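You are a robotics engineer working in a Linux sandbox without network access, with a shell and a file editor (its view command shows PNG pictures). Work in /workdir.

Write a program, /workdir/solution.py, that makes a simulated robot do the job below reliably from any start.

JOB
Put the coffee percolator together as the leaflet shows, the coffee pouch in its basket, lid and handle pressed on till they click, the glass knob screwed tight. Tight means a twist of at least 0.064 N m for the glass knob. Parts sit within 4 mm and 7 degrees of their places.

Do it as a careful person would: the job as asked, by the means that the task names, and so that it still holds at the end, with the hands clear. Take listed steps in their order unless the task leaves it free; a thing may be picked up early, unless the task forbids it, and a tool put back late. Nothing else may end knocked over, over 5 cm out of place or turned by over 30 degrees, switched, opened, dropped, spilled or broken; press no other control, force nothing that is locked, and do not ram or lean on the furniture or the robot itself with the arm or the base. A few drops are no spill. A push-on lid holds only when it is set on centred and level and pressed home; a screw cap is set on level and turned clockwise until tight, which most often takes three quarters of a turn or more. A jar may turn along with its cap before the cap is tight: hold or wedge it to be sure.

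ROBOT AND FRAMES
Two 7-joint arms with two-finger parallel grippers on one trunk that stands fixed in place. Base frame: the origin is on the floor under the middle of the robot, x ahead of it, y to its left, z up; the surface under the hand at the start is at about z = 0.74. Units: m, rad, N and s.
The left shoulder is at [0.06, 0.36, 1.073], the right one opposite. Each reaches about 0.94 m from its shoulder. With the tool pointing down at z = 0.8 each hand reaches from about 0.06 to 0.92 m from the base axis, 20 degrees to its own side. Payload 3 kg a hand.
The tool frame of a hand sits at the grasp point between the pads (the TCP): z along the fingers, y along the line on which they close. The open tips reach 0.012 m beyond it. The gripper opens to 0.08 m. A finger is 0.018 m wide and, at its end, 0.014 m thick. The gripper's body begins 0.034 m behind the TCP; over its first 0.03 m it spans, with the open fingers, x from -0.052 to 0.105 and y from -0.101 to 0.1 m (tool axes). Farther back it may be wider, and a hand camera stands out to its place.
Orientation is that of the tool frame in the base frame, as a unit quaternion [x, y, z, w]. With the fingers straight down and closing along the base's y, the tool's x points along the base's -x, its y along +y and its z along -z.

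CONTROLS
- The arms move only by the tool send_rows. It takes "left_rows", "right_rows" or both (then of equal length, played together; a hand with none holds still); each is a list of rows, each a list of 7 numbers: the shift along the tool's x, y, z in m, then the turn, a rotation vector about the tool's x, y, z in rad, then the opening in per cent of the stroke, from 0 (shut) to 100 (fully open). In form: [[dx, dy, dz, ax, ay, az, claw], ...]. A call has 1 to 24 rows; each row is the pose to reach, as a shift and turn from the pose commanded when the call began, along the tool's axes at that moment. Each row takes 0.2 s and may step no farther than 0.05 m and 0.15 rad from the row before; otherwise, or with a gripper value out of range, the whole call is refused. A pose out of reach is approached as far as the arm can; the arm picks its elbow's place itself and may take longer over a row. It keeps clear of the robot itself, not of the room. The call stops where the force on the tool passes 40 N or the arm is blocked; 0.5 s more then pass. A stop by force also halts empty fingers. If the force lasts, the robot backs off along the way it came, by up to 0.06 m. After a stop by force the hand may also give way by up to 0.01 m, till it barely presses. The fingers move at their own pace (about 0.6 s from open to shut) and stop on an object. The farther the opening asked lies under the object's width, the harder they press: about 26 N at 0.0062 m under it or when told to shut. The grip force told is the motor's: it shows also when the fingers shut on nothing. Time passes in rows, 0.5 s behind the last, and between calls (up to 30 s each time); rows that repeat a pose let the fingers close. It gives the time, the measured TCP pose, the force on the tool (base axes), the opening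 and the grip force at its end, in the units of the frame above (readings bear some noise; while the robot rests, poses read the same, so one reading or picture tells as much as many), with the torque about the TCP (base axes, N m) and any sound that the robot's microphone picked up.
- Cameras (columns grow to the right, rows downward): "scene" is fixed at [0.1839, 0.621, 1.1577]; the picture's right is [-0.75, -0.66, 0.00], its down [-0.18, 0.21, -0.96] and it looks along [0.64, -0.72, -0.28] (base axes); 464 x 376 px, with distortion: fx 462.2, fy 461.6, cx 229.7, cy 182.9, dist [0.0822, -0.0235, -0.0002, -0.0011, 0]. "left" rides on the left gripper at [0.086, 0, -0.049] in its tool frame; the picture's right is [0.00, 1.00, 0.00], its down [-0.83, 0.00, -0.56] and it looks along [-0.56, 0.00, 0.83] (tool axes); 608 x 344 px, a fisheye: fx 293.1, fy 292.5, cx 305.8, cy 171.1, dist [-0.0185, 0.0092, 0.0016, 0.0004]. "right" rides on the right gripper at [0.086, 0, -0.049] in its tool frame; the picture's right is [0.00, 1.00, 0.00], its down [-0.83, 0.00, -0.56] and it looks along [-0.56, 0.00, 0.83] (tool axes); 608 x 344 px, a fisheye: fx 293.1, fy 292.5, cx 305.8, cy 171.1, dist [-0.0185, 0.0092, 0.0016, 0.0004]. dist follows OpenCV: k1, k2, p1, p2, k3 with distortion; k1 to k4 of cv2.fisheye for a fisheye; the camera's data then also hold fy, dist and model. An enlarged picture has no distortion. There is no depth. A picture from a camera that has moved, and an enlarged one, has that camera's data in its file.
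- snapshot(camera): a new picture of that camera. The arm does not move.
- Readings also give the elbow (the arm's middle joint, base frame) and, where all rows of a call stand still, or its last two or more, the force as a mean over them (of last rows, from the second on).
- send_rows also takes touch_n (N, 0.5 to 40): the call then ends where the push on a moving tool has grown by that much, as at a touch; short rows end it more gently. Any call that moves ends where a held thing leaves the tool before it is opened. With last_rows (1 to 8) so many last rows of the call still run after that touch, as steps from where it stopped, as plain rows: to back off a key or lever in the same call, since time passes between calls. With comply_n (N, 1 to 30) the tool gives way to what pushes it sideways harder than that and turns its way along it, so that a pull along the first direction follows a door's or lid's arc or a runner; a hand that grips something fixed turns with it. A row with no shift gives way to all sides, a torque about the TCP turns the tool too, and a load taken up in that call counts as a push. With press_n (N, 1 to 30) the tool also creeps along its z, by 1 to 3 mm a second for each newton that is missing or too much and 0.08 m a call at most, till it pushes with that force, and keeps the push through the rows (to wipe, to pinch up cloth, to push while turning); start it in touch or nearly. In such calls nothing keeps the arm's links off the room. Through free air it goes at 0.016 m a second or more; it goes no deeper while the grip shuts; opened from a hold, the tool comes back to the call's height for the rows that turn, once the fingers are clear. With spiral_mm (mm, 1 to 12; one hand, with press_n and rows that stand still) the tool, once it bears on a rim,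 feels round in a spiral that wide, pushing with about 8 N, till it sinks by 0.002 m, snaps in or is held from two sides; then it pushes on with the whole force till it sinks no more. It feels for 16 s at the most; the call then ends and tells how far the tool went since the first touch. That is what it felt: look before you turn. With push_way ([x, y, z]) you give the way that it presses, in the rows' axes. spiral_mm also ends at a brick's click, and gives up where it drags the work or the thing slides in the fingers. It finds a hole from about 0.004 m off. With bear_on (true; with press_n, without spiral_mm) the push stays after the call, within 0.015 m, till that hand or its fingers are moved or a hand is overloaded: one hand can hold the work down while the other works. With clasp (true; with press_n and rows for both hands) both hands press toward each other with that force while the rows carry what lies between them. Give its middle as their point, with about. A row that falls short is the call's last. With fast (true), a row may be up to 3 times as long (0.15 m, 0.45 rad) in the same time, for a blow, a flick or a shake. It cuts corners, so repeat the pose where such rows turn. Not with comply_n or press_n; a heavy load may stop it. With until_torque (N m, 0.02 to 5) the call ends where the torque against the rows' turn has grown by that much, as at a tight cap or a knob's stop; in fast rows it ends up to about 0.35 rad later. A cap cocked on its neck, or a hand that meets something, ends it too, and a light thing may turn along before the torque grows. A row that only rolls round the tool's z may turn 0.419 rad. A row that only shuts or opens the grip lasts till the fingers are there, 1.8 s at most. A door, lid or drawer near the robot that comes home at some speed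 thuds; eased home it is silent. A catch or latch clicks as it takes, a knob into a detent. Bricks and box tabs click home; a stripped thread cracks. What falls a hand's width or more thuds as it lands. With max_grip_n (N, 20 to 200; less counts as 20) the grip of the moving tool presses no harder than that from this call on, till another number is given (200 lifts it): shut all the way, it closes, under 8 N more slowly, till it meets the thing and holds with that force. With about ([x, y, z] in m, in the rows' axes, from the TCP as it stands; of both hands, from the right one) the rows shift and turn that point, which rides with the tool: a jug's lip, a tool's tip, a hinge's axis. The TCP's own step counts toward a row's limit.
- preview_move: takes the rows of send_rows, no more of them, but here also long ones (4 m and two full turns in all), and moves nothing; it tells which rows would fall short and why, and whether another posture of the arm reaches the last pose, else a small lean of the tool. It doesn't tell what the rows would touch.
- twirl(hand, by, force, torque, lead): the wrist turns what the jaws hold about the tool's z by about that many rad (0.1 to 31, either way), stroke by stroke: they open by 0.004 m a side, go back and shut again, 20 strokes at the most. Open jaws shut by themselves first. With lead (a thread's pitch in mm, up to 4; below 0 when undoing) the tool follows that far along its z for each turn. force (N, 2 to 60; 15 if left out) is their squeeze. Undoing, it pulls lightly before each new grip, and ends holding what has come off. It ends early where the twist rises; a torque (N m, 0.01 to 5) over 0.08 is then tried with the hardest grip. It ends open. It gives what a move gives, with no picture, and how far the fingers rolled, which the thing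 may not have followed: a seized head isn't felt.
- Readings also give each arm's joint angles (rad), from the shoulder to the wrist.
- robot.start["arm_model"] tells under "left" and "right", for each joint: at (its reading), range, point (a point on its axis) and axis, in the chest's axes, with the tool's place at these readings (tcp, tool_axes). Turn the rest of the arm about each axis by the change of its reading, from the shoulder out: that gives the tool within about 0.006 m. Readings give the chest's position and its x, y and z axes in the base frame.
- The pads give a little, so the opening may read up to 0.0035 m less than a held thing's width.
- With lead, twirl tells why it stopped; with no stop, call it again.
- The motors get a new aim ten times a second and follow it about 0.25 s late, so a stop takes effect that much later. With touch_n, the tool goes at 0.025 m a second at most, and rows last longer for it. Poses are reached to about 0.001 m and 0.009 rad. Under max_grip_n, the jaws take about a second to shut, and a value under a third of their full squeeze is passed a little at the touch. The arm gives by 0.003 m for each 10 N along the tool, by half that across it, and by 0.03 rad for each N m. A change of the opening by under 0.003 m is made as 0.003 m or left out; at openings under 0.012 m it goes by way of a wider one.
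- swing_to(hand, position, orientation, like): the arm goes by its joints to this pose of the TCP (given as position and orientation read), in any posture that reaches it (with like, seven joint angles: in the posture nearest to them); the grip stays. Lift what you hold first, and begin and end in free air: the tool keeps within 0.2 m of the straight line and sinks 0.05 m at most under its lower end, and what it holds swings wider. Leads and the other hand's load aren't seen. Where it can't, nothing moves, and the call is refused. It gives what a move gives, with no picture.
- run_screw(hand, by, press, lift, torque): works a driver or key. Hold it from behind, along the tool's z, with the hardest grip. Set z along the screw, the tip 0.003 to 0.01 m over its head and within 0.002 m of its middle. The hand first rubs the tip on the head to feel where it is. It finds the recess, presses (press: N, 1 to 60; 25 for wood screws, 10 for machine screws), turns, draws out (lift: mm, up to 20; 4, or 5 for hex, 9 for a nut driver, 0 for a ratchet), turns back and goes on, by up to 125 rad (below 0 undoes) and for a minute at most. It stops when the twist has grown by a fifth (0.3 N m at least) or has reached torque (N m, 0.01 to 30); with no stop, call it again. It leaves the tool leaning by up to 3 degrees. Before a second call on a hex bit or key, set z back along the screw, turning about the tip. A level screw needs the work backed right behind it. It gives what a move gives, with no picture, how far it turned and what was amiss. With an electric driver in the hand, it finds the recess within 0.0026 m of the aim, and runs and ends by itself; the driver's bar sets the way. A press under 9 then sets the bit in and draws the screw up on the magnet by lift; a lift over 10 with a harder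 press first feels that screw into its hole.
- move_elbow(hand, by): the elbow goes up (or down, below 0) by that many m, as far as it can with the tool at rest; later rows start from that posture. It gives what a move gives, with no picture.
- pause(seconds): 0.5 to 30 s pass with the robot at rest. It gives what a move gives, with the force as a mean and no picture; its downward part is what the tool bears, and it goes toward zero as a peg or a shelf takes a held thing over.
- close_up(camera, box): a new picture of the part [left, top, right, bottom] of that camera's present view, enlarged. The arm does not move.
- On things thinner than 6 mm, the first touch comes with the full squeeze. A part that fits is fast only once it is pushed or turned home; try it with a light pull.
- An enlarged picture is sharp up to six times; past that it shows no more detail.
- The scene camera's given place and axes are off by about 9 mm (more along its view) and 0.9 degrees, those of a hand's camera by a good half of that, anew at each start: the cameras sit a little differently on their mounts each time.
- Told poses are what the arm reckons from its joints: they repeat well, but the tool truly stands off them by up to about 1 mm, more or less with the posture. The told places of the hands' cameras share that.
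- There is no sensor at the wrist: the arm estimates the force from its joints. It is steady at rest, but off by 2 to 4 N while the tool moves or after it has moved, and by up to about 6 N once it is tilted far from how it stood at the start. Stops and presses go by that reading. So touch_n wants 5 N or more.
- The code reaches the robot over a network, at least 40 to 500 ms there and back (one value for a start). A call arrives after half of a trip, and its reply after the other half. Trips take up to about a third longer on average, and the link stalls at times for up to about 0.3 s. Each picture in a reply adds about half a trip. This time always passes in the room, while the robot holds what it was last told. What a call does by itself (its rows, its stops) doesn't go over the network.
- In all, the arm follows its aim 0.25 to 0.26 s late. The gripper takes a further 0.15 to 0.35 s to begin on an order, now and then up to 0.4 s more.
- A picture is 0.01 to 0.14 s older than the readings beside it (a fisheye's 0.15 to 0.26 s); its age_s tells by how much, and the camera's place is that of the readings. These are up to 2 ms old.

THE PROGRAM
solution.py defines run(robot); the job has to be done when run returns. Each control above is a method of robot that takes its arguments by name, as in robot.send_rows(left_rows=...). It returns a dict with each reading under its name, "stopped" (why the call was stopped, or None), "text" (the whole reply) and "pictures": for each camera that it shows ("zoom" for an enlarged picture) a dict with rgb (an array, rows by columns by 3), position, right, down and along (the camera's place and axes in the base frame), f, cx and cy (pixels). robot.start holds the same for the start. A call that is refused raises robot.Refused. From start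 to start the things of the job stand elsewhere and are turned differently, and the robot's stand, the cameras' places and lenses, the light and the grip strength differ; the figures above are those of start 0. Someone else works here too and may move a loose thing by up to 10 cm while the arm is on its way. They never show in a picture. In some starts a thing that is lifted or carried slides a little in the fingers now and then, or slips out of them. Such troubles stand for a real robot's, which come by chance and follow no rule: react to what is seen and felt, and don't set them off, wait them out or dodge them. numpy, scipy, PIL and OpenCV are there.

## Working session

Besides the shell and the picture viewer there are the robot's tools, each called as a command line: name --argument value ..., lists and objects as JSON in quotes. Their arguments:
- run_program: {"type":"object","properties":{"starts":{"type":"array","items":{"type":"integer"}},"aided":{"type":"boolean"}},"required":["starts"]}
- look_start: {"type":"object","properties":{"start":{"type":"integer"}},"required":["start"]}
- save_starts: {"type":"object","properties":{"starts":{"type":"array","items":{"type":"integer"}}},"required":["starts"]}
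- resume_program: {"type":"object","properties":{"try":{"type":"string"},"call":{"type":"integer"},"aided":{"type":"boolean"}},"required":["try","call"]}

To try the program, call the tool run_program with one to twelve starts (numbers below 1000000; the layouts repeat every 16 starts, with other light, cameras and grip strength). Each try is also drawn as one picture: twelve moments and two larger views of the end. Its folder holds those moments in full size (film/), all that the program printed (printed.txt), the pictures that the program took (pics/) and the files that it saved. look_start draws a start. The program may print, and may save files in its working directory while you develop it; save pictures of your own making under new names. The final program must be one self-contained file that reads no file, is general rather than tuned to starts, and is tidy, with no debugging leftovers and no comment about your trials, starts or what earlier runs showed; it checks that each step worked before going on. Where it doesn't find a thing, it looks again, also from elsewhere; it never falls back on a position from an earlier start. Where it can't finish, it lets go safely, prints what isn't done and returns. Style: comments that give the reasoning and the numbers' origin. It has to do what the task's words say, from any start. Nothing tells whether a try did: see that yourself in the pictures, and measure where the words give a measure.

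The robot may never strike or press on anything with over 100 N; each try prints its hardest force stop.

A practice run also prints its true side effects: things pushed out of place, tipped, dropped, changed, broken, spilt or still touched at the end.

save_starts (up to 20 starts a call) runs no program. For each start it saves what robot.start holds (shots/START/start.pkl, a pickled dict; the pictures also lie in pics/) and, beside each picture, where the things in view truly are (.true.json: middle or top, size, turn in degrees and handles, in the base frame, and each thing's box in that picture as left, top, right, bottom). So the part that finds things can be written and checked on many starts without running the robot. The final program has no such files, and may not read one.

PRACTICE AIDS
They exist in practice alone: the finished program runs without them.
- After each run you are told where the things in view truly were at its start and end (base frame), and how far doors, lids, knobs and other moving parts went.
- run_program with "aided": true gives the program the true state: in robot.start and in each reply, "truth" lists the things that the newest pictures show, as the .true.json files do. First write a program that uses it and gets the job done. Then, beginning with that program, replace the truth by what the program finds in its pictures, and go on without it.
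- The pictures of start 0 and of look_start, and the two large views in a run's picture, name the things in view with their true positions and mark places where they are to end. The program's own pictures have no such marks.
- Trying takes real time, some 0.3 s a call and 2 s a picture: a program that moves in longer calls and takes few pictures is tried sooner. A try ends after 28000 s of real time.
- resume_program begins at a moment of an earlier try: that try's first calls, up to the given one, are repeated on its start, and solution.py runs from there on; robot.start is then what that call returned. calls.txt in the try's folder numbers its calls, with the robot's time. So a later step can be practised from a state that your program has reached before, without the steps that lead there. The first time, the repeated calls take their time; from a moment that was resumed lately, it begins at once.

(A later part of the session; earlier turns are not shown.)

```bash
cd /workdir && sed -n 420,630p src/f_job.py; cat dev/plansim.py; cat /tmp/ps.sh
```

```text
            arm.rise(0.02)
        raise Mishap("the lid doesn't click home")

    def put_knob(self, arm):
        """Into the lid's neck, with a first stroke so that the thread has taken."""
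        entry = LID.seat + LID.shape.height - KNOB.seat
        for _ in range(4):
            # On the thread it stands 4 mm high; on the neck's edge, 6 mm.
            if self.lower(arm, self.aim(arm), entry, 0.0, MM) < entry + 3 * MM:
                self.twist(arm, STROKE / 2)
                return
            arm.rise(0.02)
        raise Mishap("the knob doesn't go into the lid")

    def twist(self, arm, angle):
        """One clockwise stroke about the pot's axis, under a push of 10 N."""
        axis = at_height(self.table.places[POT].foot, arm.pose.position[2])
        arm.send([replace(arm.pose, yaw=arm.pose.yaw - spin).putting(arm.pose.inward(axis), axis)
                  for spin in np.linspace(0, angle, 22)[1:]], press_n=10)
        arm.release()
        arm.rise(0.04)

    def screw(self, arm):
        """The torque reading wanders by more than the 0.064 N m that the task asks for, so the
        pot is the gauge: pushed with 10 N, it takes over 0.2 N m to turn it on the table. The
        knob is tight once it is all the way down and the pot turns along, and that also brings
        the pin round. The thread has a turn and a half of 3 mm each."""
        table, before, tight = self.table, None, False
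        start = arm.yaws(table.places[POT].foot).mean() + STROKE / 2
        for _ in range(14):
            self.go(arm, Pose(at_height(table.places[POT].foot, OVER_POT), start))
            arm.rest()
            view = arm.look(table.places[POT].foot + ring(0.1, 0.09, 12), 0.005)
            pot = self.find_pot(view)
            table.yaw = pot_yaw([view], pot)
            knob = locate([arm.look(KNOB.shape.surface(table.seat(KNOB)), 0.01)], KNOB.shape,
                          Place(pot.along(KNOB.seat + 2 * MM), UP), (0, 0, 5 * MM),
                          screens=[LID.shape.screen(table.seat(LID))])
            if knob.match < 0.7:
                raise Mishap("the knob is not on the lid")
            down = knob.foot[2] - pot.foot[2] < KNOB.seat + 1.5 * MM
            tight = down and (tight or before is not None and abs(wrap(table.yaw - before)) > 0.3)
            if tight and abs(wrap(table.yaw - HANDLE_YAW)) < 0.4:
                return
            before = table.yaw
            self.regrip(arm, KNOB, knob, start)
            self.twist(arm, min(STROKE, (table.yaw - HANDLE_YAW) % (2 * np.pi)) if tight else STROKE)
        raise Mishap("the knob doesn't get tight")

    def hold_pot(self):
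        """The pin stands outside the pot's foot, so the push on the handle would tip the pot.
        The left hand bears on the lid's far side with shut fingers, 38 mm out, where it is
        16 mm high under them."""
        arm, table = self.left, self.table
        yaw = self.yaw_at_pot(arm, table.yaw)

        def touch():
            return Pose(table.seat(LID).along(0.016 + TIPS) - 0.038 * heading(yaw), yaw)

        if arm.spare_reach(touch().moved(HOVER * UP)) < 0.005:
            return
        arm.follow(table.route(arm, touch().moved(HOVER * UP)))
        arm.set_jaws(0.0)
        self.find_pot(arm.look(table.places[POT].foot + RIM, 0.012))
        arm.settle(touch().moved(0.02 * UP), MM)
        arm.feel(touch().position[2] - 4 * MM, step=2 * MM)
        arm.send([arm.pose] * 8, press_n=12, bear_on=True)

    def before_pin(self, arm, yaw):
        """From 13 cm back and 45 mm up, the camera sees the pin over the top of the handle."""
        return arm.upright(self.table.seat(HANDLE).along(0.045) + 0.13 * heading(yaw), yaw)

    def find_pin(self, arm, yaw):
        """It takes two views, 8 cm apart, to tell how far off the thin pin is."""
        table, views = self.table, []
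        seat = table.seat(HANDLE)
        for aside in (0.04, -0.04):
            arm.follow([self.before_pin(arm, yaw).moved(aside * heading(yaw + np.pi / 2))], 0.02)
            arm.rest()
            views.append(arm.look(PIN.surface(seat), 0.016))
        pin = locate(views, PIN, seat, (0.015, 0.015, MM))
        if pin.match < SEEN:
            raise Mishap("the pin is not where it was seen")
        table.yaw = bearing(pin.foot - table.places[POT].foot)
        return pin.foot

    def handle_yaw(self):
        """The level hand fits the handle from up to 45 degrees off the way the pin faces."""
        return self.table.yaw + np.clip(wrap(HANDLE_YAW - self.table.yaw), -0.8, 0.8)

    def put_handle(self, arm):
        """With the hand level, down onto the pin."""
        yaw = self.handle_yaw()
        self.go(arm, self.before_pin(arm, yaw))
        self.hold_pot()
        for _ in range(3):
            pin = self.find_pin(arm, yaw)
            self.measure_load(arm)
            # If it hasn't gone 6 mm down the pin, it stands on top of it and has to feel round.
            if self.lower(arm, pin, PIN.height, 0.0, 2 * MM) > PIN.height - 6 * MM:
                arm.send([arm.pose] * 4, press_n=12, spiral_mm=4, push_way=(-arm.hold.axis).tolist())
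            if arm.held().foot[2] - pin[2] < PIN.height - 6 * MM:
                break
            arm.rise(pin[2] + 0.045 - arm.held().foot[2])
        else:
            raise Mishap("the handle doesn't go onto the pin")
        # The smooth wood slides in the grip at about 20 N, so the shut fingers press on its top.
        over = arm.pose.moved((HANDLE.shape.height + arm.hold.foot[0] + 0.02) * UP)
        arm.release()
        if not self.clicked():
            arm.follow([over], 0.02)
            arm.set_jaws(0.0)
            self.press_home(arm)
        arm.follow([over, over.moved(0.06 * heading(yaw))], 0.02)
        if not self.clicked():
            raise Mishap("the handle doesn't click home")

    # -- the steps

    def prepare(self, pot):
        """Calibrate the cameras on the pot, and bring it to where both hands work at it."""
        near, far = self.by_nearness()
        if not near.calibrated:
            self.calibrate(near)
        self.place_pot()
        if not far.calibrated:
            self.calibrate(far)
        self.search(pot)  # all else is yet to be placed with the calibrated cameras
        self.table.strangers = Relief(self.table.walls, 0.0)

    def fit(self, part):
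        """Bring the part into its place, going on from wherever an earlier try has left it."""
        table, arm = self.table, self.by_nearness()[0]
        if part not in table.fitted:
            if self.place_pot():
                self.search(part)
            if part is KNOB and self.clear_sweep():
                self.search(part)
            arm = self.fetch(part)
        elif part in (LID, HANDLE) and not self.clicked():  # it only dropped into place
            arm, yaw = (self.right, self.handle_yaw()) if part is HANDLE else (arm, arm.pose.yaw)
            self.regrip(arm, part, table.seat(part), yaw)
            table.fitted.remove(part)
        if arm.part:
            {LID: self.put_lid, KNOB: self.put_knob, HANDLE: self.put_handle}.get(part, self.thread)(arm)
            table.fitted.append(part)
        if part is KNOB:
            self.screw(arm)
        if not self.is_seated(arm, part):
            raise Mishap(f"the {part.name} doesn't sit in its place")

    def clear_off(self):
        """Empty the hands and park them."""
        for arm in self.arms:
            try:
                if arm.part:
                    self.set_down(arm, arm.taken, arm.taken.position, lambda after: True)
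            except Mishap:  # it is gone, or it rests on something: more moves would only drag it
                arm.part = None
            # Shut jaws open only a little, since they may be inside the basket or the pot.
            width = arm.width + 0.008 if arm.opening == 0 else arm.width
            arm.set_jaws(np.clip(width, 0.03, 0.08))
        for arm in self.arms:
            self.park(arm)

    def step(self, action, part):
        """Do something with a part. After a mishap all is looked at anew, since what was known
        may be the cause. Tells whether it is done."""
        self.left.clicked = self.right.clicked = False
        for tries in range(12):
            try:
                self.clear_off()
                if tries or part not in self.table.places:
                    self.search(part)
                    if action == self.fit and not self.table.sure_of(part):
                        self.look_in_pot(part)
                action(part)
                return True
            except self.troubles as trouble:
                print(f"Trouble: {trouble}.")
        return False

    def withdraw(self):
        """Leave the hands empty and clear, whatever has happened."""
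        for _ in range(3):
            try:
                return self.clear_off()
            except self.troubles as trouble:
                print(f"Trouble: {trouble}.")

    def run(self):
        left = list(STEPS)
        if self.step(self.prepare, POT):
            # The far parts come first: only while the stem is loose is there a rake for them.
            for part in self.table.outliers():
                self.step(self.draw_in, part)
            while left and self.step(self.fit, left[0]):
                del left[0]
        self.withdraw()
        print(f"Not fitted: {', '.join(part.name for part in left)}." if left else "The percolator is put together.")


def run(robot):
    Job(robot).run()
"""plansim.py first last [mode]: the planner with perfect sight and moves. mode: plain | worker | slip | random"""
exec(open('/workdir/dev/vt.py').read())
WALLS=pickle.load(open('/workdir/dev/walls.pkl','rb'))
def leaflet(x,y): return np.array([x+.06,y,.99])+grid((.06,.17,0),.006)
def free(world,part,place,margin=.008):
    sk=part.shape.surface(place) if part is not POT else None
    w=copy(world); w.places={**world.places,part:place}; sk=w.skin(part)
    low=sk[sk[:,2]<TABLE+.01]
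    return low[:,0].min()>.535 and -.58<place.foot[1]<.37 and Relief(world.without(part).obstacles(),margin).headroom(sk)>-.001
def inreach(part,place,arms,r=.86): return min(gap(middle(part,place),a.shoulder) for a in arms)<r
class SimArm(Arm):
    def follow(s,goals,step=0):
        for g in goals: assert s.spare_reach(g)>0, ('reach',g)
        s.pose=goals[-1]
    def settle(s,g,t): s.pose=g
    def feel(s,z,**k): s.pose=replace(s.pose,position=at_height(s.pose.position,z))
    def set_jaws(s,o,**k): s.opening=o; s.width=o
    def grip(s,part,place,skin,span): s.opening=0; s.note_grip(part,place,skin,span); del s.job.world.places[part]
    def release(s):
        w=s.job.world.after(s,s.pose); s.job.world.places,s.job.world.yaw=w.places,w.yaw; s.job.out.append('->%s(%.2f,%.2f)'%(s.part.name[:3],*middle(s.part,w.places[s.part])[:2])); Arm.release(s)
    def rest(s): pass
    def unwind(s): pass
class Sim(Job):
    def __init__(s,seed,mode):
        s.robot=type('R',(),dict(Refused=KeyboardInterrupt)); s.rng=rng=np.random.default_rng(seed); s.out=[]; s.picks=0
        s.arms=s.left,s.right=[SimArm(FakeRobot,h) for h in('left','right')]
        for a in s.arms: a.job=s
        s.troubles=(Mishap,); s.table=Table(s.arms); s.world=w=Table(s.arms); w.front=.53; w.fitted=s.table.fitted
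        T=layout(seed); w.walls=WALLS.get(seed%16,leaflet(.95,0))
        if mode=='random':
            w.walls=leaflet(rng.uniform(.9,.97),rng.uniform(-.1,.1))
            Y=dict(pot=(-.36,.05),stem=(-.22,.22),spring=(-.17,.28),basket=(0,.31),pouch=(-.02,.34),plate=(-.45,-.07),lid=(-.47,-.25),knob=(-.53,-.1),handle=(-.55,-.03))
            for p in (POT,*STEPS):
                while 1:
                    c=np.array([rng.uniform(.66,.79) if p is POT else rng.uniform(.57,.9),rng.uniform(*Y[p.name]),0]); w.yaw=rng.uniform(-3,3) if p is POT else w.yaw
                    q=resting_places(p,False); q=q[rng.integers(len(q))].moved(c+TABLE*UP)
                    if free(w,p,q,.03) and inreach(p,q,s.arms,.8 if p is POT else .86): w.places[p]=q; break
        else:
            for p in (POT,*STEPS): w.places[p]=at_rest(p,tplace(p,T))
            w.yaw=tplace(POT,T).match
        allp=(POT,*STEPS)
        s.moves={allp[k] for k in rng.integers(9,size=2)} if mode in('worker','random') else set()
        s.slips={STEPS[k] for k in rng.integers(8,size=2)} if mode in('slip','random') else set()
        s.potmove=STEPS[rng.integers(8)] if mode in ('worker','random') and rng.random()<.3 else None
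        s.far=mode=='far'
        if s.far: s.moves=set(w.outliers())
    def measure_load(s,arm): pass
    def set_down(s,arm,*a):
        for p in s.table.places:
            if p is not POT and gap(s.table.places[p].foot,s.world.places[p].foot)>.02:
                s.world.places[p]=s.table.places[p]; s.out.append('RAKED %s(%.2f,%.2f)'%(p.name[:3],*middle(p,s.world.places[p])[:2]))
        Job.set_down(s,arm,*a)
    def worker(s,part):
        for _ in range(200*s.far):
            q=s.world.places[part].moved(s.rng.uniform(.05,.1)*heading(s.rng.uniform(0,7)))
            if free(s.world,part,q,.015) and not inreach(part,q,s.arms,.876) and middle(part,q)[0]<.93:
                s.world.places[part]=q; s.out.append('MOVED %s(%.3f,%.3f)d%.3f'%(part.name[:3],*middle(part,q)[:2],s.world.distance(middle(part,q)))); raise Mishap('moved')
        for _ in range(200):
            q=s.world.places[part].moved(s.rng.uniform(.06,.1)*heading(s.rng.uniform(0,7)))
            if free(s.world,part,q) and inreach(part,q,s.arms):
                s.world.places[part]=q; s.out.append('MOVED %s(%.2f,%.2f)'%(part.name[:3],*middle(part,q)[:2])); raise Mishap('moved')
    def search(s,part):
        s.table.places,s.table.yaw,s.table.walls,s.table.front={p:replace(q,match=1.) for p,q in s.world.places.items()},s.world.yaw,s.world.walls,.53; return True
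    def calibrate(s,arm):
        if POT in s.moves: s.moves.discard(POT); s.worker(POT)
        g=gap(arm.shoulder,s.world.places[POT].foot)
        if g>.87: raise Mishap('calib')
        if g>.8: s.out.append('FARCAL%.2f'%g)
        arm.calibrated=True
    def find(s,arm,part):
        if part in s.moves: s.moves.discard(part); s.worker(part)
        s.table.places[part]=s.world.places[part]; return s.table.places[part]
    def pick(s,part,**k):
        g=Job.pick(s,part,**k); s.picks+=1; s.out.append('%s:%s%s%.0f'%(part.name[:3],g.arm.name[0],'' if g.direct else '*',g.cost)); return g
    def thread(s,arm):
        part=arm.part
        assert arm.works_at(s.world.places[POT]) or part is HANDLE, 'no work'
        if part in s.slips:
            s.slips.discard(part)
            for _ in range(500):
                a=s.rng.random(); c=at_height(a*arm.taken.position+(1-a)*s.world.places[POT].foot,TABLE)+s.rng.normal(0,.025,3)*[1,1,0]
                q=resting_places(part,True); q=q[0 if s.rng.random()<.3 else s.rng.integers(len(q))].moved(c)
                if free(s.world,part,q,.001) and inreach(part,q,s.arms,.88): break
            s.world.places[part]=q; arm.part=None; s.out.append('SLIP %s(%.2f,%.2f)%s'%(part.name[:3],*middle(part,q)[:2],'L%.0f'%np.degrees(bearing(q.axis)) if q.lies() else '')); raise Mishap('slip')
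        arm.part=None
    put_lid=put_knob=put_handle=thread
    def screw(s,arm):
        if s.world.room()<.115: s.out.append('SWEPT')
        s.world.yaw=s.table.yaw=HANDLE_YAW
    def is_seated(s,arm,part): return True
    def fit(s,part):
        if part is s.potmove: s.potmove=None; s.worker(POT)
        Job.fit(s,part)
if __name__=='__main__':
    import builtins
    for seed in range(int(sys.argv[1]),int(sys.argv[2])):
        j=Sim(seed,sys.argv[3] if len(sys.argv)>3 else 'plain'); t0=time.time(); msgs=[]
        print=lambda t: msgs.append(t)
        try: j.run()
        except Exception as e:
            import traceback; msgs.append('CRASH '+traceback.format_exc()[-400:])
        tr=[m for m in msgs[:-1] if m not in('Trouble: moved.','Trouble: slip.')]
        builtins.print(seed,'OK' if 'put together' in msgs[-1] else 'FAIL '+msgs[-1],j.picks,'%.0fs'%(time.time()-t0),*j.out[:45],*sorted(set(tr)),flush=True)
for f in /tmp/p0.txt /tmp/p1.txt; do echo "== $(wc -l < $f) runs, $(grep -c ' OK ' $f) ok; mean picks $(awk '/ OK /{s+=$3;n++}END{print s/n}' $f)"; grep -E "FAIL|Trouble|SWEPT" $f | cut -c1-620; sort -k4,4nr $f | head -2 | cut -c1-500; done
```

```bash
cd /workdir && cat src/d_hands.py; cat src/c_parts.py
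```

```text
# ----------------------------------------------------------------------------------- hands


class Mishap(Exception):
    """A step went wrong, in a way that a new look and a new try may mend."""


# From the task: the camera's place and axes in the tool frame, and how far the tips stand out.
CAMERA = np.array([0.086, 0.0, -0.049])
CAMERA_AXES = unit(np.array([[0, 1, 0], [-0.83, 0, -0.56], [-0.56, 0, 0.83]]))
TIPS = 0.012
# From the arm's model: the wrist lies behind the TCP and off the tool's axis, and at most so
# far from the shoulder.
WRIST_BEHIND, WRIST_ASIDE, STRETCH = 0.207, 0.088, 0.719


@dataclass(frozen=True)
class Pose:
    """Where the TCP is and how the hand is held. At yaw 0 the fingers point down with the
    camera on the robot's side. tilt swings the tips away from the camera's side, and roll
    lowers one finger. The yaw isn't wrapped, so it also tells how the wrist is wound."""
    position: np.ndarray
    yaw: float
    tilt: float = 0.0
    roll: float = 0.0

    @cached_property
    def axes(self):
        return Rotation.from_euler("ZXY", [self.yaw, self.roll, np.pi - self.tilt]).as_matrix()

    def angles(self):
        return np.array([self.yaw, self.tilt, self.roll])

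    def moved(self, shift):
        return replace(self, position=self.position + shift)

    def outward(self, points):
        """Points of the tool frame in the base frame."""
        return self.position + points @ self.axes.T

    def inward(self, points):
        return (points - self.position) @ self.axes

    def putting(self, point, target):
        """The hand held like this, with this point of the tool frame at the target."""
        return self.moved(target - self.outward(point))

    def way_to(self, goal, step):
        """Poses at even steps to the goal. Turns of 0.1 rad keep within the rows' limit, also
        in a long call about a changing axis."""
        shift, spin = goal.position - self.position, goal.angles() - self.angles()
        count = int(max(np.linalg.norm(shift) / step, np.abs(spin).sum() / 0.1)) + 1
        return [Pose(self.position + share * shift, *(self.angles() + share * spin))
                for share in np.arange(1, count + 1) / count]


def hand_boxes(opening):
    """The hand as boxes in the tool frame, each by two corners in mm. The first five, which
    are pads, fingers and palm, are those that the camera can see."""
    y = opening / 2 / MM
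    return MM * np.array([[(-9, y, -9), (9, y + 15, 12)], [(-9, -y - 15, -9), (9, -y, 12)],
                          [(-11, y, -40), (11, y + 27, -9)], [(-11, -y - 27, -40), (11, -y, -9)],
                          [(-20, -104, -110), (20, 104, -35)],
                          [(-54, -16, -88), (-29, 16, -43)],  # the box behind the palm
                          [(20, -14, -100), (110, 14, -62)], [(76, -14, -75), (98, 14, -45)],  # the camera
                          [(-48, -90, -WRIST_BEHIND / MM), (48, 90, -110)]])


@lru_cache(maxsize=None)
def hand_skin(opening):
    faces = []
    for low, high in hand_boxes(opening):
        lines = [np.linspace(a, b, int((b - a) / (2 * SKIN)) + 2) for a, b in zip(low, high)]
        points = np.array(list(product(*lines)))
        faces.append(points[(np.isclose(points, low) | np.isclose(points, high)).any(axis=1)])
    return np.vstack(faces)


def hand_screen(pose, opening):
    def hides(points, eye):
        start = pose.inward(eye)
        # Grown by 1.5 mm, lest a finger's own outline be taken for a part's.
        boxes = hand_boxes(opening)[:5, :, None] + np.array([-1.5 * MM, 1.5 * MM])[:, None, None]
        crossings = (boxes - start) / (pose.inward(points) - start + 1e-12)
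        enter, leave = crossings.min(axis=1).max(axis=-1), crossings.max(axis=1).min(axis=-1)
        return ((enter < leave) & (enter < 1) & (leave > 0)).any(axis=0)
    return hides


# The under side of a ball as thick as the forearm.
FOREARM = np.vstack([ring(0.07 * np.sin(a), -0.07 * np.cos(a), int(40 * np.sin(a)) + 1)
                     for a in np.linspace(0, np.pi / 2, 9)])


class Arm:
    """One arm, its camera and what it holds."""

    def __init__(self, robot, name):
        self.robot, self.name, self.side = robot, name, 1 if name == "left" else -1
        self.shoulder = np.array([0.06, 0.36 * self.side, 1.073])
        self.lens = robot.start["pictures"][name]
        self.mount, self.calibrated = np.zeros(6), False
        self.pose, self.opening = Pose(np.zeros(3), 0.0), 0.08
        # The part held, the pose and width of its grip, its place and skin in the tool frame.
        self.part = self.taken = self.span = self.hold = self.load = None
        self.clicked = False  # whether a catch has been heard to take
        self.read(robot.start)

    def read(self, reply):
        yaw, roll, pitch = Rotation.from_quat(reply[self.name + "_orientation"]).as_euler("ZXY")
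        self.pose = Pose(np.array(reply[self.name + "_position"]), self.pose.yaw + wrap(yaw - self.pose.yaw),
                         wrap(np.pi - pitch), roll)
        self.width = reply[self.name + "_width"]
        self.clicked |= "snap" in reply["text"].partition("heard")[2]
        if self.part and self.width < self.span / 2:
            part, self.part = self.part, None
            raise Mishap(f"the {part.name} is not in the fingers")

    # -- what it can reach

    def azimuth(self, point):
        return bearing(point - self.shoulder)

    def yaws(self, point):
        """The hand's yaws at a point, in steps of 15 degrees. By the arm's model the last joint
        goes 164 degrees either way from a middle that lies 45 degrees inward."""
        return self.azimuth(point) + np.radians(-45 * self.side + np.arange(-150, 151, 15))

    def wrist(self, pose):
        behind = pose.outward(-WRIST_BEHIND * UP)
        inward = self.shoulder - behind
        return behind + WRIST_ASIDE * unit(inward - (inward @ pose.axes[:, 2]) * pose.axes[:, 2])

    def spare_reach(self, pose):
        return STRETCH - np.linalg.norm(self.wrist(pose) - self.shoulder)

    def reaches(self, pose):
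        """Whether it can take this pose near the table. The wrist doesn't bend far enough for
        a hand that points away from the shoulder by over 43 degrees."""
        outward = pose.axes[:, 2] @ heading(self.azimuth(pose.position))
        return self.spare_reach(pose) > 0.012 and outward < np.sin(np.radians(43))

    def within_reach(self, pose, spare):
        """The pose, drawn back toward the shoulder if it leaves less reach than this to spare."""
        return pose.moved(min(0.0, self.spare_reach(pose) - spare) * heading(self.azimuth(pose.position)))

    def works_at(self, pot):
        """Whether it can hold the longest part upright over a pot here, with reach to spare."""
        return self.spare_reach(Pose(pot.along(POT.shape.height + STEM.grip + 0.03), 0.0)) > 0.02

    def skin(self, pose, opening):
        """Points on hand and forearm. The elbow is always up, so the straight line from the
        wrist to the shoulder is the lowest that the forearm can be."""
        wrist = self.wrist(pose)
        balls = [wrist + FOREARM + k * 0.06 * unit(self.shoulder - wrist) for k in range(4)]
        return np.vstack([pose.outward(hand_skin(round(opening, 3))), *balls])

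    def body(self, pose):
        """The same with the load."""
        if not self.part:
            return self.skin(pose, self.opening)
        return np.vstack([self.skin(pose, self.span), pose.outward(self.load)])

    # -- moves

    def send(self, poses, **options):
        """One call through these poses. The rows count from the measured pose while the arm
        adds them to the commanded one, so each call also takes out the error of the last."""
        rows = [[*self.pose.inward(pose.position), *Rotation.from_matrix(self.pose.axes.T @ pose.axes).as_rotvec(),
                 100 * self.opening / 0.08] for pose in poses]
        reply = self.robot.send_rows(**{self.name + "_rows": np.array(rows).tolist()}, **options)
        self.read(reply)
        return reply

    def follow(self, goals, step=0.04):
        """Go through free air by way of these poses, in calls of at most 24 rows."""
        goals, end = list(goals), goals[-1]
        for _ in range(10):
            rows, last = [], self.pose
            while goals and len(rows) < 24:
                rows += last.way_to(goals[0], step)
                last = goals.pop(0) if len(rows) <= 24 else last
            stopped = self.send(rows[:24])["stopped"]
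            if stopped:
                raise Mishap(f"the {self.name} arm stopped: {stopped}")
            if not goals and np.linalg.norm(self.pose.position - end.position) < 4 * MM:
                return
            goals = goals or [end]
        raise Mishap(f"the {self.name} arm fell short")

    def settle(self, goal, tolerance):
        """Go to a pose close by, exactly; with a load, it is its foot that counts. Play in the
        joints leaves some 0.5 mm after each move, by chance, so it may take a few tries."""
        point = self.hold.foot if self.part else np.zeros(3)
        self.follow([goal], 0.02)
        for _ in range(6):
            if gap(self.pose.outward(point), goal.outward(point)) < tolerance:
                return
            self.send([self.pose.putting(point, goal.outward(point))])

    def feel(self, z, force=8, step=4 * MM):
        """Go straight down to this height of the TCP, or till the push has grown by force. The
        reading is off by up to 4 N on the move, so less than twice that would stop on nothing."""
        rows = self.pose.way_to(replace(self.pose, position=at_height(self.pose.position, z)), step)
        for first in range(0, len(rows), 24):
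            if self.send(rows[first:first + 24], touch_n=force)["stopped"]:
                break

    def rise(self, height):
        self.follow([self.within_reach(self.pose.moved(height * UP), 0.003)], 0.02)

    def unwind(self):
        """Back to the posture of the start, with the elbow up. The arm picks its elbow's place
        itself, and over many moves that drifts till a joint is at its end."""
        self.read(self.robot.swing_to(hand=self.name, position=self.pose.position.tolist(),
                                      orientation=Rotation.from_matrix(self.pose.axes).as_quat().tolist(),
                                      like=list(self.robot.start["arm_model"][self.name]["at"])))

    def set_jaws(self, opening, **options):
        self.opening = opening
        self.send([self.pose], **options)

    def grip(self, part, place, skin, span):
        """Shut on the part, which is that wide there. The soft pouch gets the lightest grip."""
        self.set_jaws(0.0, max_grip_n=20 if part is POUCH else 200)
        # By the task the pads give by 3.5 mm, and the pouch gives by a tenth of its width.
        if not -0.0035 - span / 10 < self.width - span < 0.003 or self.width < 0.001:
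            raise Mishap(f"the fingers shut on {self.width / MM:.0f} mm, which isn't the {part.name}")
        self.note_grip(part, place, skin, span)

    def note_grip(self, part, place, skin, span):
        self.part, self.taken, self.span, self.load = part, self.pose, span, self.pose.inward(skin)
        self.note_hold(place)

    def note_hold(self, place):
        self.hold = Place(self.pose.inward(place.foot), place.axis @ self.pose.axes)

    def held(self, pose=None):
        """Where the load is, with the hand where it is or at this pose."""
        pose = pose or self.pose
        return Place(pose.outward(self.hold.foot), pose.axes @ self.hold.axis)

    def upright(self, foot, yaw):
        """The pose that holds the part upright with its foot at this point."""
        x, y, z = self.hold.axis
        return Pose(foot, yaw, np.arctan2(-x, -z), np.arcsin(y)).putting(self.hold.foot, foot)

    def release(self):
        self.part = None
        self.set_jaws(gape(self.span))

    # -- pictures

    def zoom(self, box):
        """A view of this box of the camera's picture."""
        picture = self.robot.close_up(camera=self.name, box=[int(edge) for edge in box])["pictures"]["zoom"]
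        return View(picture, self.mount, hand_screen(self.pose, self.width))

    def rest(self):
        """A fisheye's picture is up to 0.26 s old and the arm still swings after a move."""
        self.read(self.robot.pause(seconds=0.5))

    def look(self, points, margin):
        """An enlarged picture of these points with a margin round them."""
        x, y, z = ((self.pose.inward(points) - CAMERA) @ CAMERA_AXES.T).T
        # A fisheye puts a point as far from the picture's middle as its angle from the axis.
        pixels = self.lens["f"] * np.arctan2(np.hypot(x, y), z)[:, None] * unit(np.column_stack([x, y]))
        low, high = pixels.min(axis=0), pixels.max(axis=0)
        size = np.array(self.lens["rgb"].shape[1::-1])
        # Under 29 pixels to each side the picture would be enlarged over six times.
        half = np.clip((high - low).max() / 2 + self.lens["f"] * margin / z.mean(), 29, size.min() / 2)
        centre = np.clip((low + high) / 2 + [self.lens["cx"], self.lens["cy"]], half, size - half)
        return self.zoom([*(centre - half), *(centre + half)])


def gape(span):
    """How far the jaws open round a thing this wide: 8 mm to each side."""
    return min(0.08, span + 0.016)


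# ----------------------------------------------------------------------------------- parts


# Colours as View.colours gives them; the limits lie about halfway between part and table.
def blue(light, warmth, redness):
    return warmth < -0.9


def cool(light, warmth, redness):
    return warmth < -0.16


def pale(light, warmth, redness):
    return (warmth < -0.16) & (warmth > -0.9) & (light > -0.8)


def dark(light, warmth, redness):
    return (light < -0.4) & (warmth < 0) & (warmth > -0.9)


def brown(light, warmth, redness):
    return (light < -0.3) & (redness > -0.03)


@dataclass(frozen=True, eq=False)
class Part:
    """A part as it is seen, held and fitted. The lengths are measured on the parts."""
    name: str
    shape: Lathe
    colour: object  # tells its colour from the table's ...
    face: tuple     # ... on this circle (radius and height in mm)
    grip: float     # height of the TCP over its foot: low enough to hold, with the tips clear
    width: float    # across that grip
    seat: float     # height of its foot over the pot's once it is in place
    waist: float = 0.0  # if it can lie on its side: how far from its foot it is taken then ...
    slope: float = 0.0  # ... and how its axis slopes


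POT = Part("pot", Lathe((0, 0), (55, 0), (56, 3), (49.6, 136), (48.7, 138), (46.35, 138), (53, 4), (0, 4)),
           cool, (30, 138), grip=0.128, width=0.003, seat=0.0)
STEM = Part("stem", Lathe((0, 0), (25.3, 0), (26, 3.3), (4, 18.3), (4, 59), (8.7, 59), (9, 62.3), (4, 62.3), (4, 141),
                          (2.9, 142), (0, 142)),
            pale, (16, 10), grip=0.132, width=0.008, seat=0.004, waist=0.08, slope=-0.158)
SPRING = Part("spring", Lathe((5.9, 0.7), (7.9, 0.7), (7.9, 17), (5.9, 17), rough=0.7),
              dark, (4, 11), grip=0.014, width=0.016, seat=0.066, waist=0.0085)
BASKET = Part("basket", Lathe((4.5, 0), (39.2, 0), (40.8, 1.7), (42.5, 40), (40.4, 40), (39, 2), (7, 2), (7, 33),
                              (6.3, 34), (4.5, 34)),
              pale, (24, 38), grip=0.032, width=0.014, seat=0.084)
POUCH = Part("pouch", Lathe((9, 0), (25.3, 0), (30.4, 9), (30.2, 13), (26, 26), (11.6, 26), (8.5, 21), rough=1.0),
             pale, (18, 26), grip=0.017, width=0.059, seat=0.087)
PLATE = Part("plate", Lathe((4.5, 0), (43.4, 0), (43.5, 2), (8, 2), (8, 15.3), (7.3, 16), (4.5, 16)),
             pale, (28, 2), grip=0.017, width=0.016, seat=0.124)
LID = Part("lid", Lathe((43.8, 0), (45.2, 0), (45.8, 7), (49.9, 7), (50, 9), (48.8, 9.6), (16, 20), (16, 32),
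                        (10.8, 32), (10.8, 16), (44, 7)),
           blue, (33, 15), grip=0.034, width=0.032, seat=0.131)
KNOB = Part("knob", Lathe((0, 0), (10, 0), (10, 6.7), (16, 6.7), (16.4, 18.5), (14.5, 27), (8, 32), (0, 33), rough=0.8),
            pale, (7, 24), grip=0.021, width=0.032, seat=0.157)
HANDLE = Part("handle", Lathe((4.5, 0), (12, 0), (12, 28), (13, 58.5), (12, 83.5), (9, 89.5), (0, 89.5), (0, 30),
                              (4.5, 30)),
              brown, (4, 45), grip=0.0635, width=0.0255, seat=0.032, waist=0.0635, slope=0.018)
STEPS = (STEM, SPRING, BASKET, POUCH, PLATE, LID, KNOB, HANDLE)
# These are too small or too uneven for their size in a picture to tell how far off they are.
ROUGH = (SPRING, POUCH, KNOB)

RIM = ring(POT.shape.radius, POT.shape.height, 12)
# The handle's pin stands this far out from the pot's axis, on a bracket opposite the spout.
PIN, PIN_OUT = Lathe((0, 0), (4, 0), (4, 29), (3, 30), (0, 30)), 0.086
# Spout, bracket and pin as tubes: distance out toward the pin, height and radius, in mm.
TUBES = (((-52, 52, 9), (-73, 69, 8), (-76, 108, 7), (-93, 130, 5)),
         ((54, 31, 8), (94, 31, 8)),
         ((86, 35, 4), (86, 62, 4)))


def tubes(pot, yaw):
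    """Points along the pot's tubes when the pin faces this way, with direction and radius."""
    plane, rows = np.array([heading(yaw), UP]), []
    for tube in TUBES:
        for first, last in zip(tube, tube[1:]):
            line = np.linspace(first, last, 8) * MM
            way = unit(line[1, :2] - line[0, :2]) @ plane
            rows.append(np.column_stack([pot.foot + line[:, :2] @ plane, np.tile(way, (8, 1)), line[:, 2]]))
    return np.split(np.vstack(rows), [3, 6], axis=1)


def pot_yaw(views, pot):
    """The way the pot's pin faces: where the outlines of its tubes meet the most edges."""
    def score(view, yaw):
        centres, ways, radii = tubes(pot, yaw)
        sideways = radii * unit(np.cross(ways, view.eye - centres))
        points, ways = np.vstack([centres - sideways, centres + sideways]), np.vstack([ways, ways])
        shown = view.shows(points) & ~POT.shape.hides(pot, points, view.eye)
        if not shown.any():
            return 0.0
        return shown.sum() * view.support(points[shown], ways[shown], np.zeros((1, 3)), 3 * MM)[0]

    return max(np.radians(np.arange(-180, 180, 2)), key=lambda yaw: sum(score(view, yaw) for view in views))


def middle(part, place):
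    return place.along(part.shape.height / 2)


def at_rest(part, place):
    """The measured place, put down on the table. Only the stem is long enough to lie at any
    slope, with its tip propped on something."""
    if not place.lies():
        return Place(at_height(place.foot, TABLE), UP, place.match)
    axis = place.axis if part is STEM else sloping(bearing(place.axis), part.slope)
    place = Place(middle(part, place) - axis * part.shape.height / 2, axis, place.match)
    return place.moved((TABLE - part.shape.surface(place)[:, 2].min()) * UP)


def resting_places(part, fallen):
    """The ways the part is laid out or, once fallen, can rest, with its middle over the origin."""
    axes = [UP] if part is not HANDLE or fallen else []
    if part is HANDLE or fallen and part.waist:
        axes += [sloping(angle, part.slope) for angle in np.radians(np.arange(0, 360, 30 if part is SPRING else 10))]
    return [at_rest(part, Place(-axis * part.shape.height / 2, axis)).moved(-TABLE * UP) for axis in axes]


def face(part, place):
    """Points that have the part's colour: on its face or, if it lies, along its axis."""
    if place.lies():
        return np.linspace(place.along(0.1 * part.shape.height), place.along(0.9 * part.shape.height), 10)
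    return place.foot + ring(*np.array(part.face) * MM, 10)


def sightings(view, covered, part, spots, fallen):
    """The likeliest places of the part among these spots of the table, in one wide view. The
    pixels that other parts cover, and the shadows at their edges, are left out."""
    member = part.colour(*view.colours) * (1 - cv2.dilate(covered, disc(3)))
    near = cv2.dilate(member, np.ones((5, 5)))
    peaks = []
    for rest in resting_places(part, fallen):
        marks = face(part, rest)
        # Two of the marks are enough to rule out nearly all of the table.
        likely = spots[sample(near, view.pixels(spots + marks[2::5, None])).max(axis=0) > 0.5]
        likely = likely[view.shows(likely + marks.mean(axis=0))]
        share = sample(member, view.pixels(likely + marks[:, None])).mean(axis=0)
        likely, share = likely[share > 0.55], share[share > 0.55]  # most of the face has the colour
        # Within a tile of 5 cm the same edges show, so they are worked out once for it.
        tiles = np.floor(likely[:, :2] / 0.05) @ [1000, 1]
        for tile in np.unique(tiles):
            inside = tiles == tile
            centre = likely[inside].mean(axis=0)
            points, ways = part.shape.edges(rest.moved(centre), view.eye, (part.shape.radius + part.shape.height) / 14)
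            scores = share[inside] * view.support(points, ways, likely[inside] - centre, 3 * MM)
            best = scores.argmax()
            peaks.append((scores[best], share[inside][best], rest.moved(likely[inside][best])))
    found = []
    for _, share, place in sorted(peaks, key=lambda peak: -peak[0]):
        if len(found) < 5 and all(gap(place.foot, other.foot) > 0.015 for other in found):
            lean = 0.15 if place.lies() else 0.0  # about one step of the resting places
            reach = 3 * MM + lean * part.shape.height / 2
            place = fit([view], part.shape, place, (5 * MM, 5 * MM, 4 * MM), lean, reach=reach)
            shown = view.shows(part.shape.edges(place, view.eye, 3 * MM)[0]).mean()
            found.append(replace(place, match=place.match * share * shown))
    return found
```

```bash
cd /workdir && cat dev/ed.py && cat src/z_dev.py && cat dev/mkres.py && cat rep.sh && ls runs 2>/dev/null | tail -5; ls
```

```text
def sub(p,*pairs):
    p='/workdir/src/'+p; s=open(p).read()
    for a,b in zip(pairs[::2],pairs[1::2]):
        assert s.count(a)==1,(a,s.count(a)); s=s.replace(a,b)
    open(p,'w').write(s)
def between(p,a,b,new):
    p='/workdir/src/'+p; s=open(p).read(); i=s.index(a); j=s.index(b,i) if b else len(s)
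    open(p,'w').write(s[:i]+new+s[j:])


# ======================================================================== development hooks
import time as _time, traceback as _tb, sys as _sys, pickle as _pickle
np.set_printoptions(precision=4, suppress=True, linewidth=170)
_S = dict(truth={}, calls=0, clock=0.0, n=0, last=None, log=[], surveys=[])
_NAMES = {id(p.shape): p for p in (POT, *STEPS)}


class _Proxy:
    def __init__(self, robot):
        self._r, self.start, self.Refused = robot, robot.start, robot.Refused
        self._take(robot.start)

    def _take(self, r):
        for t in r.get('truth') or []:
            _S['truth'][t['name']] = t
        _S['clock'] = r.get('clock', _S['clock'])

    def __getattr__(self, name):
        def call(**kw):
            _S['calls'] += 1
            r = getattr(self._r, name)(**kw)
            self._take(r)
            heard = [l for l in r['text'].split('\n') if l.startswith('heard')]
            opts = {k: v for k, v in kw.items() if not k.endswith('rows')}
            if name == 'send_rows' and (heard or r['stopped'] or opts):
                h = 'left' if 'left_rows' in kw else 'right'
                _say('  send', h[0], opts, np.array(r[h + '_position']), 'F', r[h + '_force'], 'w', r[h + '_width'], *heard, (r['stopped'] or '')[:60])
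            elif name == 'swing_to':
                _say('  swing', kw['hand'], _S.get('joints', {}).get(kw['hand']), r['stopped'] or '')
            elif heard:
                _say('  ', name, *heard)
            _S['joints'] = {h: r.get(h + '_joint angles') for h in ('left', 'right')}
            return r
        return call


def _say(*a):
    _print('[%d %.0fs]' % (_S['calls'], _S['clock']), *a, file=_OUT, flush=True)


_print, _OUT = print, open('dev.txt', 'w')


def print(*a):
    _print(*a); _say(*a)


def _true(part):
    for n, t in _S['truth'].items():
        if n.endswith(part.name) and 'burner' not in n:
            return t


_locate = locate


def locate(views, shape, place, spans, lean=0.0, screens=()):
    r = _locate(views, shape, place, spans, lean, screens)
    who = _sys._getframe(1).f_code.co_name
    if who == 'calibrate':
        return r
    if who == '<genexpr>':
        who = _sys._getframe(2).f_code.co_name
    part = _NAMES.get(id(shape)); name = part.name if part else 'pin'; t = part and _true(part); err = ''
    if t:
        c = np.array(t['centre']) + (0.002 * heading(np.radians(t['yaw'])) if part is POT else 0)
        err = 'err %s tilt %s' % (np.round((middle(part, r) - c) / MM, 1), t['tilt'])
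        a = [a for a in _S['job'].arms if a.part is part]
        if a and who == 'measure_load':
            err += ' TRUE-vs-grip(tool) %s' % np.round((a[0].pose.inward(c) - middle(part, a[0].hold)) / MM, 1)
    _say('  see', who, name, 'm%.2f' % r.match, 'at', r.foot, 'moved', np.round((r.foot - place.foot) / MM, 1), 'lean %.1f' % np.degrees(np.arccos(min(1, r.axis @ place.axis))), err)
    v = views[0]; im = v.picture['rgb'].copy()
    P, W = visible_edges(v, shape, r, 7 * v.pixel_size(r.foot), screens)
    if len(P):
        f, n, s = v.nearest_edges(P, W, max(1.8, shape.rough / v.pixel_size(r.foot)))
        for u, ss in zip(v.pixels(P), s):
            cv2.circle(im, tuple(np.round(u * 16).astype(int).tolist()), 14, (0, 255, 0) if ss > .25 else (255, 0, 0), -1, cv2.LINE_AA, 4)
    cv2.putText(im, '%d %s %s %.2f' % (_S['calls'], who, name, r.match), (4, 22), 0, 0.7, (255, 255, 0), 2)
    _S['n'] += 1
    cv2.imwrite('see_%03d_%03d_%s_%s.jpg' % (_S['calls'], _S['n'], who, name), im[..., ::-1])
    _S['log'].append(dict(call=_S['calls'], who=who, name=name, place=(place.foot, place.axis), found=(r.foot, r.axis, r.match), truth=t,
                          arms={a.name: (a.pose.position, a.pose.angles(), a.width, a.mount, a.part and a.part.name, a.hold and (a.hold.foot, a.hold.axis)) for a in _S['job'].arms},
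                          arm=_S.get('arm'), pot=_S['job'].table.places[POT].foot if POT in _S['job'].table.places else None, yaw=_S['job'].table.yaw))
    return r


def _wrap(cls, name, before=None, after=None):
    f = getattr(cls, name)

    def g(self, *a, **k):
        if before: before(self, *a, **k)
        r = f(self, *a, **k)
        if after: after(self, r, *a, **k)
        return r
    setattr(cls, name, g)


def _desc(g):
    return 'None' if g is None else '%s%s tilt%.0f roll%.0f yaw%.0f cost%.1f' % (g.arm.name, '' if g.direct else '*', *np.degrees([g.pose.tilt, g.pose.roll, g.pose.yaw]), g.cost)


_wrap(Arm, 'zoom', before=lambda s, *a: _S.update(arm=s.name))
def _surveyed(s, r, views):
    bad = ['WRONG %s true %s' % (p.name, _true(p)['centre']) for p in (POT, *STEPS) if p not in s.fitted and _true(p)
           and (p not in s.places or gap(middle(p, s.places[p]), _true(p)['centre']) > 0.02)]
    _say('survey', len(views), *bad, 'front %.3f yaw %.0f' % (s.front, np.degrees(s.yaw)), *['%s %.2f (%.3f,%.3f)%s' % (p.name[:3], q.match, *middle(p, q)[:2], ' LIES' * bool(q.lies() and p is not HANDLE)) for p, q in s.places.items()])
    _S['surveys'].append(dict(call=_S['calls'], fitted=[p.name for p in s.fitted], truth=dict(_S['truth']), views=[v.note for v in views]))


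_wrap(Table, 'survey', after=_surveyed)
_wrap(Arm, 'zoom', after=lambda s, v, *a: setattr(v, 'note', (_S['calls'], s.pose.position, s.pose.angles(), s.width, s.mount)))
_wrap(Job, 'calibrate', after=lambda s, r, arm: _say('calibrated', arm.name, np.round(arm.mount * 1e3, 1), s.table.places[POT].foot, 'miss %.2f' % (_S['miss'] * 1e3)))
_wrap(Job, 'pick', after=lambda s, r, part, *a, **k: _say('picked', part.name, _desc(r), 'hold', np.round(r.arm.hold.foot * 1e3, 1)))
_wrap(Job, 'set_down', after=lambda s, r, arm, *a: _say('set down at', arm.pose.position))
_wrap(Job, 'fit', before=lambda s, part: _say('=== FIT', part.name))
_wrap(Job, 'lower', after=lambda s, r, arm, seat, entry, end, *a: _say('lowered: left %.1f (entry %.1f end %.1f)' % (r * 1e3, entry * 1e3, end * 1e3), 'xy off', np.round((arm.held().foot - seat)[:2] * 1e3, 2), 'hold', np.round(arm.hold.foot * 1e3, 1), np.round(arm.hold.axis, 3)))
_wrap(Job, 'is_seated', after=lambda s, r, arm, part: _say('seated', part.name, r, _true(part) and {k: _true(part)[k] for k in ('centre', 'tilt', 'foot_top_z')}))
_wrap(Arm, 'settle', before=lambda s, *a: _S.update(c0=_S['calls']), after=lambda s, r, goal, *a: _say('  settled in', _S['calls'] - _S['c0'], np.round((s.pose.position - goal.position) * 1e3, 2), np.round((s.pose.angles() - goal.angles()) * 1e3, 1)))
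_calibrate, _pot_yaw = calibrate, pot_yaw


def calibrate(*a):
    r = _calibrate(*a); _S['miss'] = r[2]
    return r


def pot_yaw(*a):
    r = _pot_yaw(*a); t = _true(POT)
    _say('  pot yaw %.0f' % np.degrees(r), t and t['yaw'])
    return r


def run(robot):
    t0 = _time.time()
    try:
        _S['job'] = Job(_Proxy(robot))
        _S['job'].run()
    except Exception:
        print(_tb.format_exc()[-1500:])
    _pickle.dump(_S['log'], open('log.pkl', 'wb')); _pickle.dump(_S['surveys'], open('surveys.pkl', 'wb'))
    _say('FINAL', *['%s %s t%s' % (p.name, _true(p)['centre'], _true(p)['tilt']) for p in (POT, *STEPS) if _true(p)])
    _say('END real %.0fs cpu %.0fs' % (_time.time() - t0, _time.process_time()))
"""mkres.py RUN CALL [snippet.py]: dev build that takes up a run's state at CALL, then runs the snippet (default: go on)"""
import sys,re,glob,subprocess,pickle
run,call=sys.argv[1],int(sys.argv[2]); snip=open(sys.argv[3]).read() if len(sys.argv)>3 else 'go_on()'
d=glob.glob('/workdir/runs/'+run)[0]; mounts={}; fitted=[]; survey=None
for l in open(d+'/dev.txt'):
    m=re.match(r'\[(\d+) ',l)
    if not m or int(m.group(1))>call: continue
    m=re.search(r'calibrated (\w+) \[([^\]]*)\]',l)
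    if m: mounts[m.group(1)]=[float(x)/1e3 for x in m.group(2).split()]
    m=re.search(r'seated (\w+) True',l)
    if m and m.group(1) not in fitted: fitted.append(m.group(1))
E=([e for e in pickle.load(open(d+"/log.pkl","rb")) if e["call"]<=call and e["pot"] is not None] or pickle.load(open(d+"/log.pkl","rb"))[:1])[-1]
subprocess.run(['/workdir/build.sh','dev'])
open('/workdir/solution.py','a').write(f'''

def run(robot):
    t0 = _time.time()
    p = _Proxy(robot)
    p.start = dict(p.pause(seconds=0.5)); p.start['arm_model'] = robot.start['arm_model']; p.start['pictures'] = {{h: p.snapshot(camera=h)['pictures'][h] for h in ('left', 'right')}}
    job = _S['job'] = Job(p); table = job.table; P = {{q.name: q for q in (POT, *STEPS)}}
    for arm in job.arms:
        arm.mount, arm.calibrated, arm.opening = np.array({mounts}[arm.name]), True, min(0.08, arm.width)
        arm.pose = replace(arm.pose, yaw=arm.yaws(arm.pose.position).mean()); arm.read(p.start)
    table.fitted = [P[n] for n in {fitted}]
    table.places[POT], table.yaw, table.front = Place(np.array({E['pot'].tolist()}), UP), {float(E['yaw'])}, 0.53
    def go_on(count=9):
        for part in [q for q in STEPS if q not in table.fitted][:count]:
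            if not job.step(job.fit, part): print('FAILED', part.name); break
        job.withdraw()
    try:
        exec({snip!r}, {{**globals(), **locals()}})
    except Exception:
        print(chr(10).join(l[:200] for l in _tb.format_exc().split(chr(10))[-12:]))
    _pickle.dump(_S['log'], open('log.pkl', 'wb')); _pickle.dump(_S['surveys'], open('surveys.pkl', 'wb'))
    _say('FINAL', *['%s %s t%s' % (p.name, _true(p)['centre'], _true(p)['tilt']) for p in (POT, *STEPS) if _true(p)])
''')
print(mounts.keys(),fitted)
#!/bin/bash
# rep.sh RUN [regex]: the main lines of each start of a run
for d in /workdir/runs/$1_*; do echo "##### $d"; grep -E "${2:-Trouble|Traceback|Error|Mishap|seated .* False|doesn|END|thud|TRUE|lowered|set down}" $d/dev.txt | cut -c1-${3:-200}; done
052_start207
052_start208
052_start209
052_start210
052_start211
__pycache__
build.sh
dev
last.sh
mont.py
ortho.py
pics
rect.py
rep.sh
runs
see.py
sheet.py
shots
solution.py
src
start0
```

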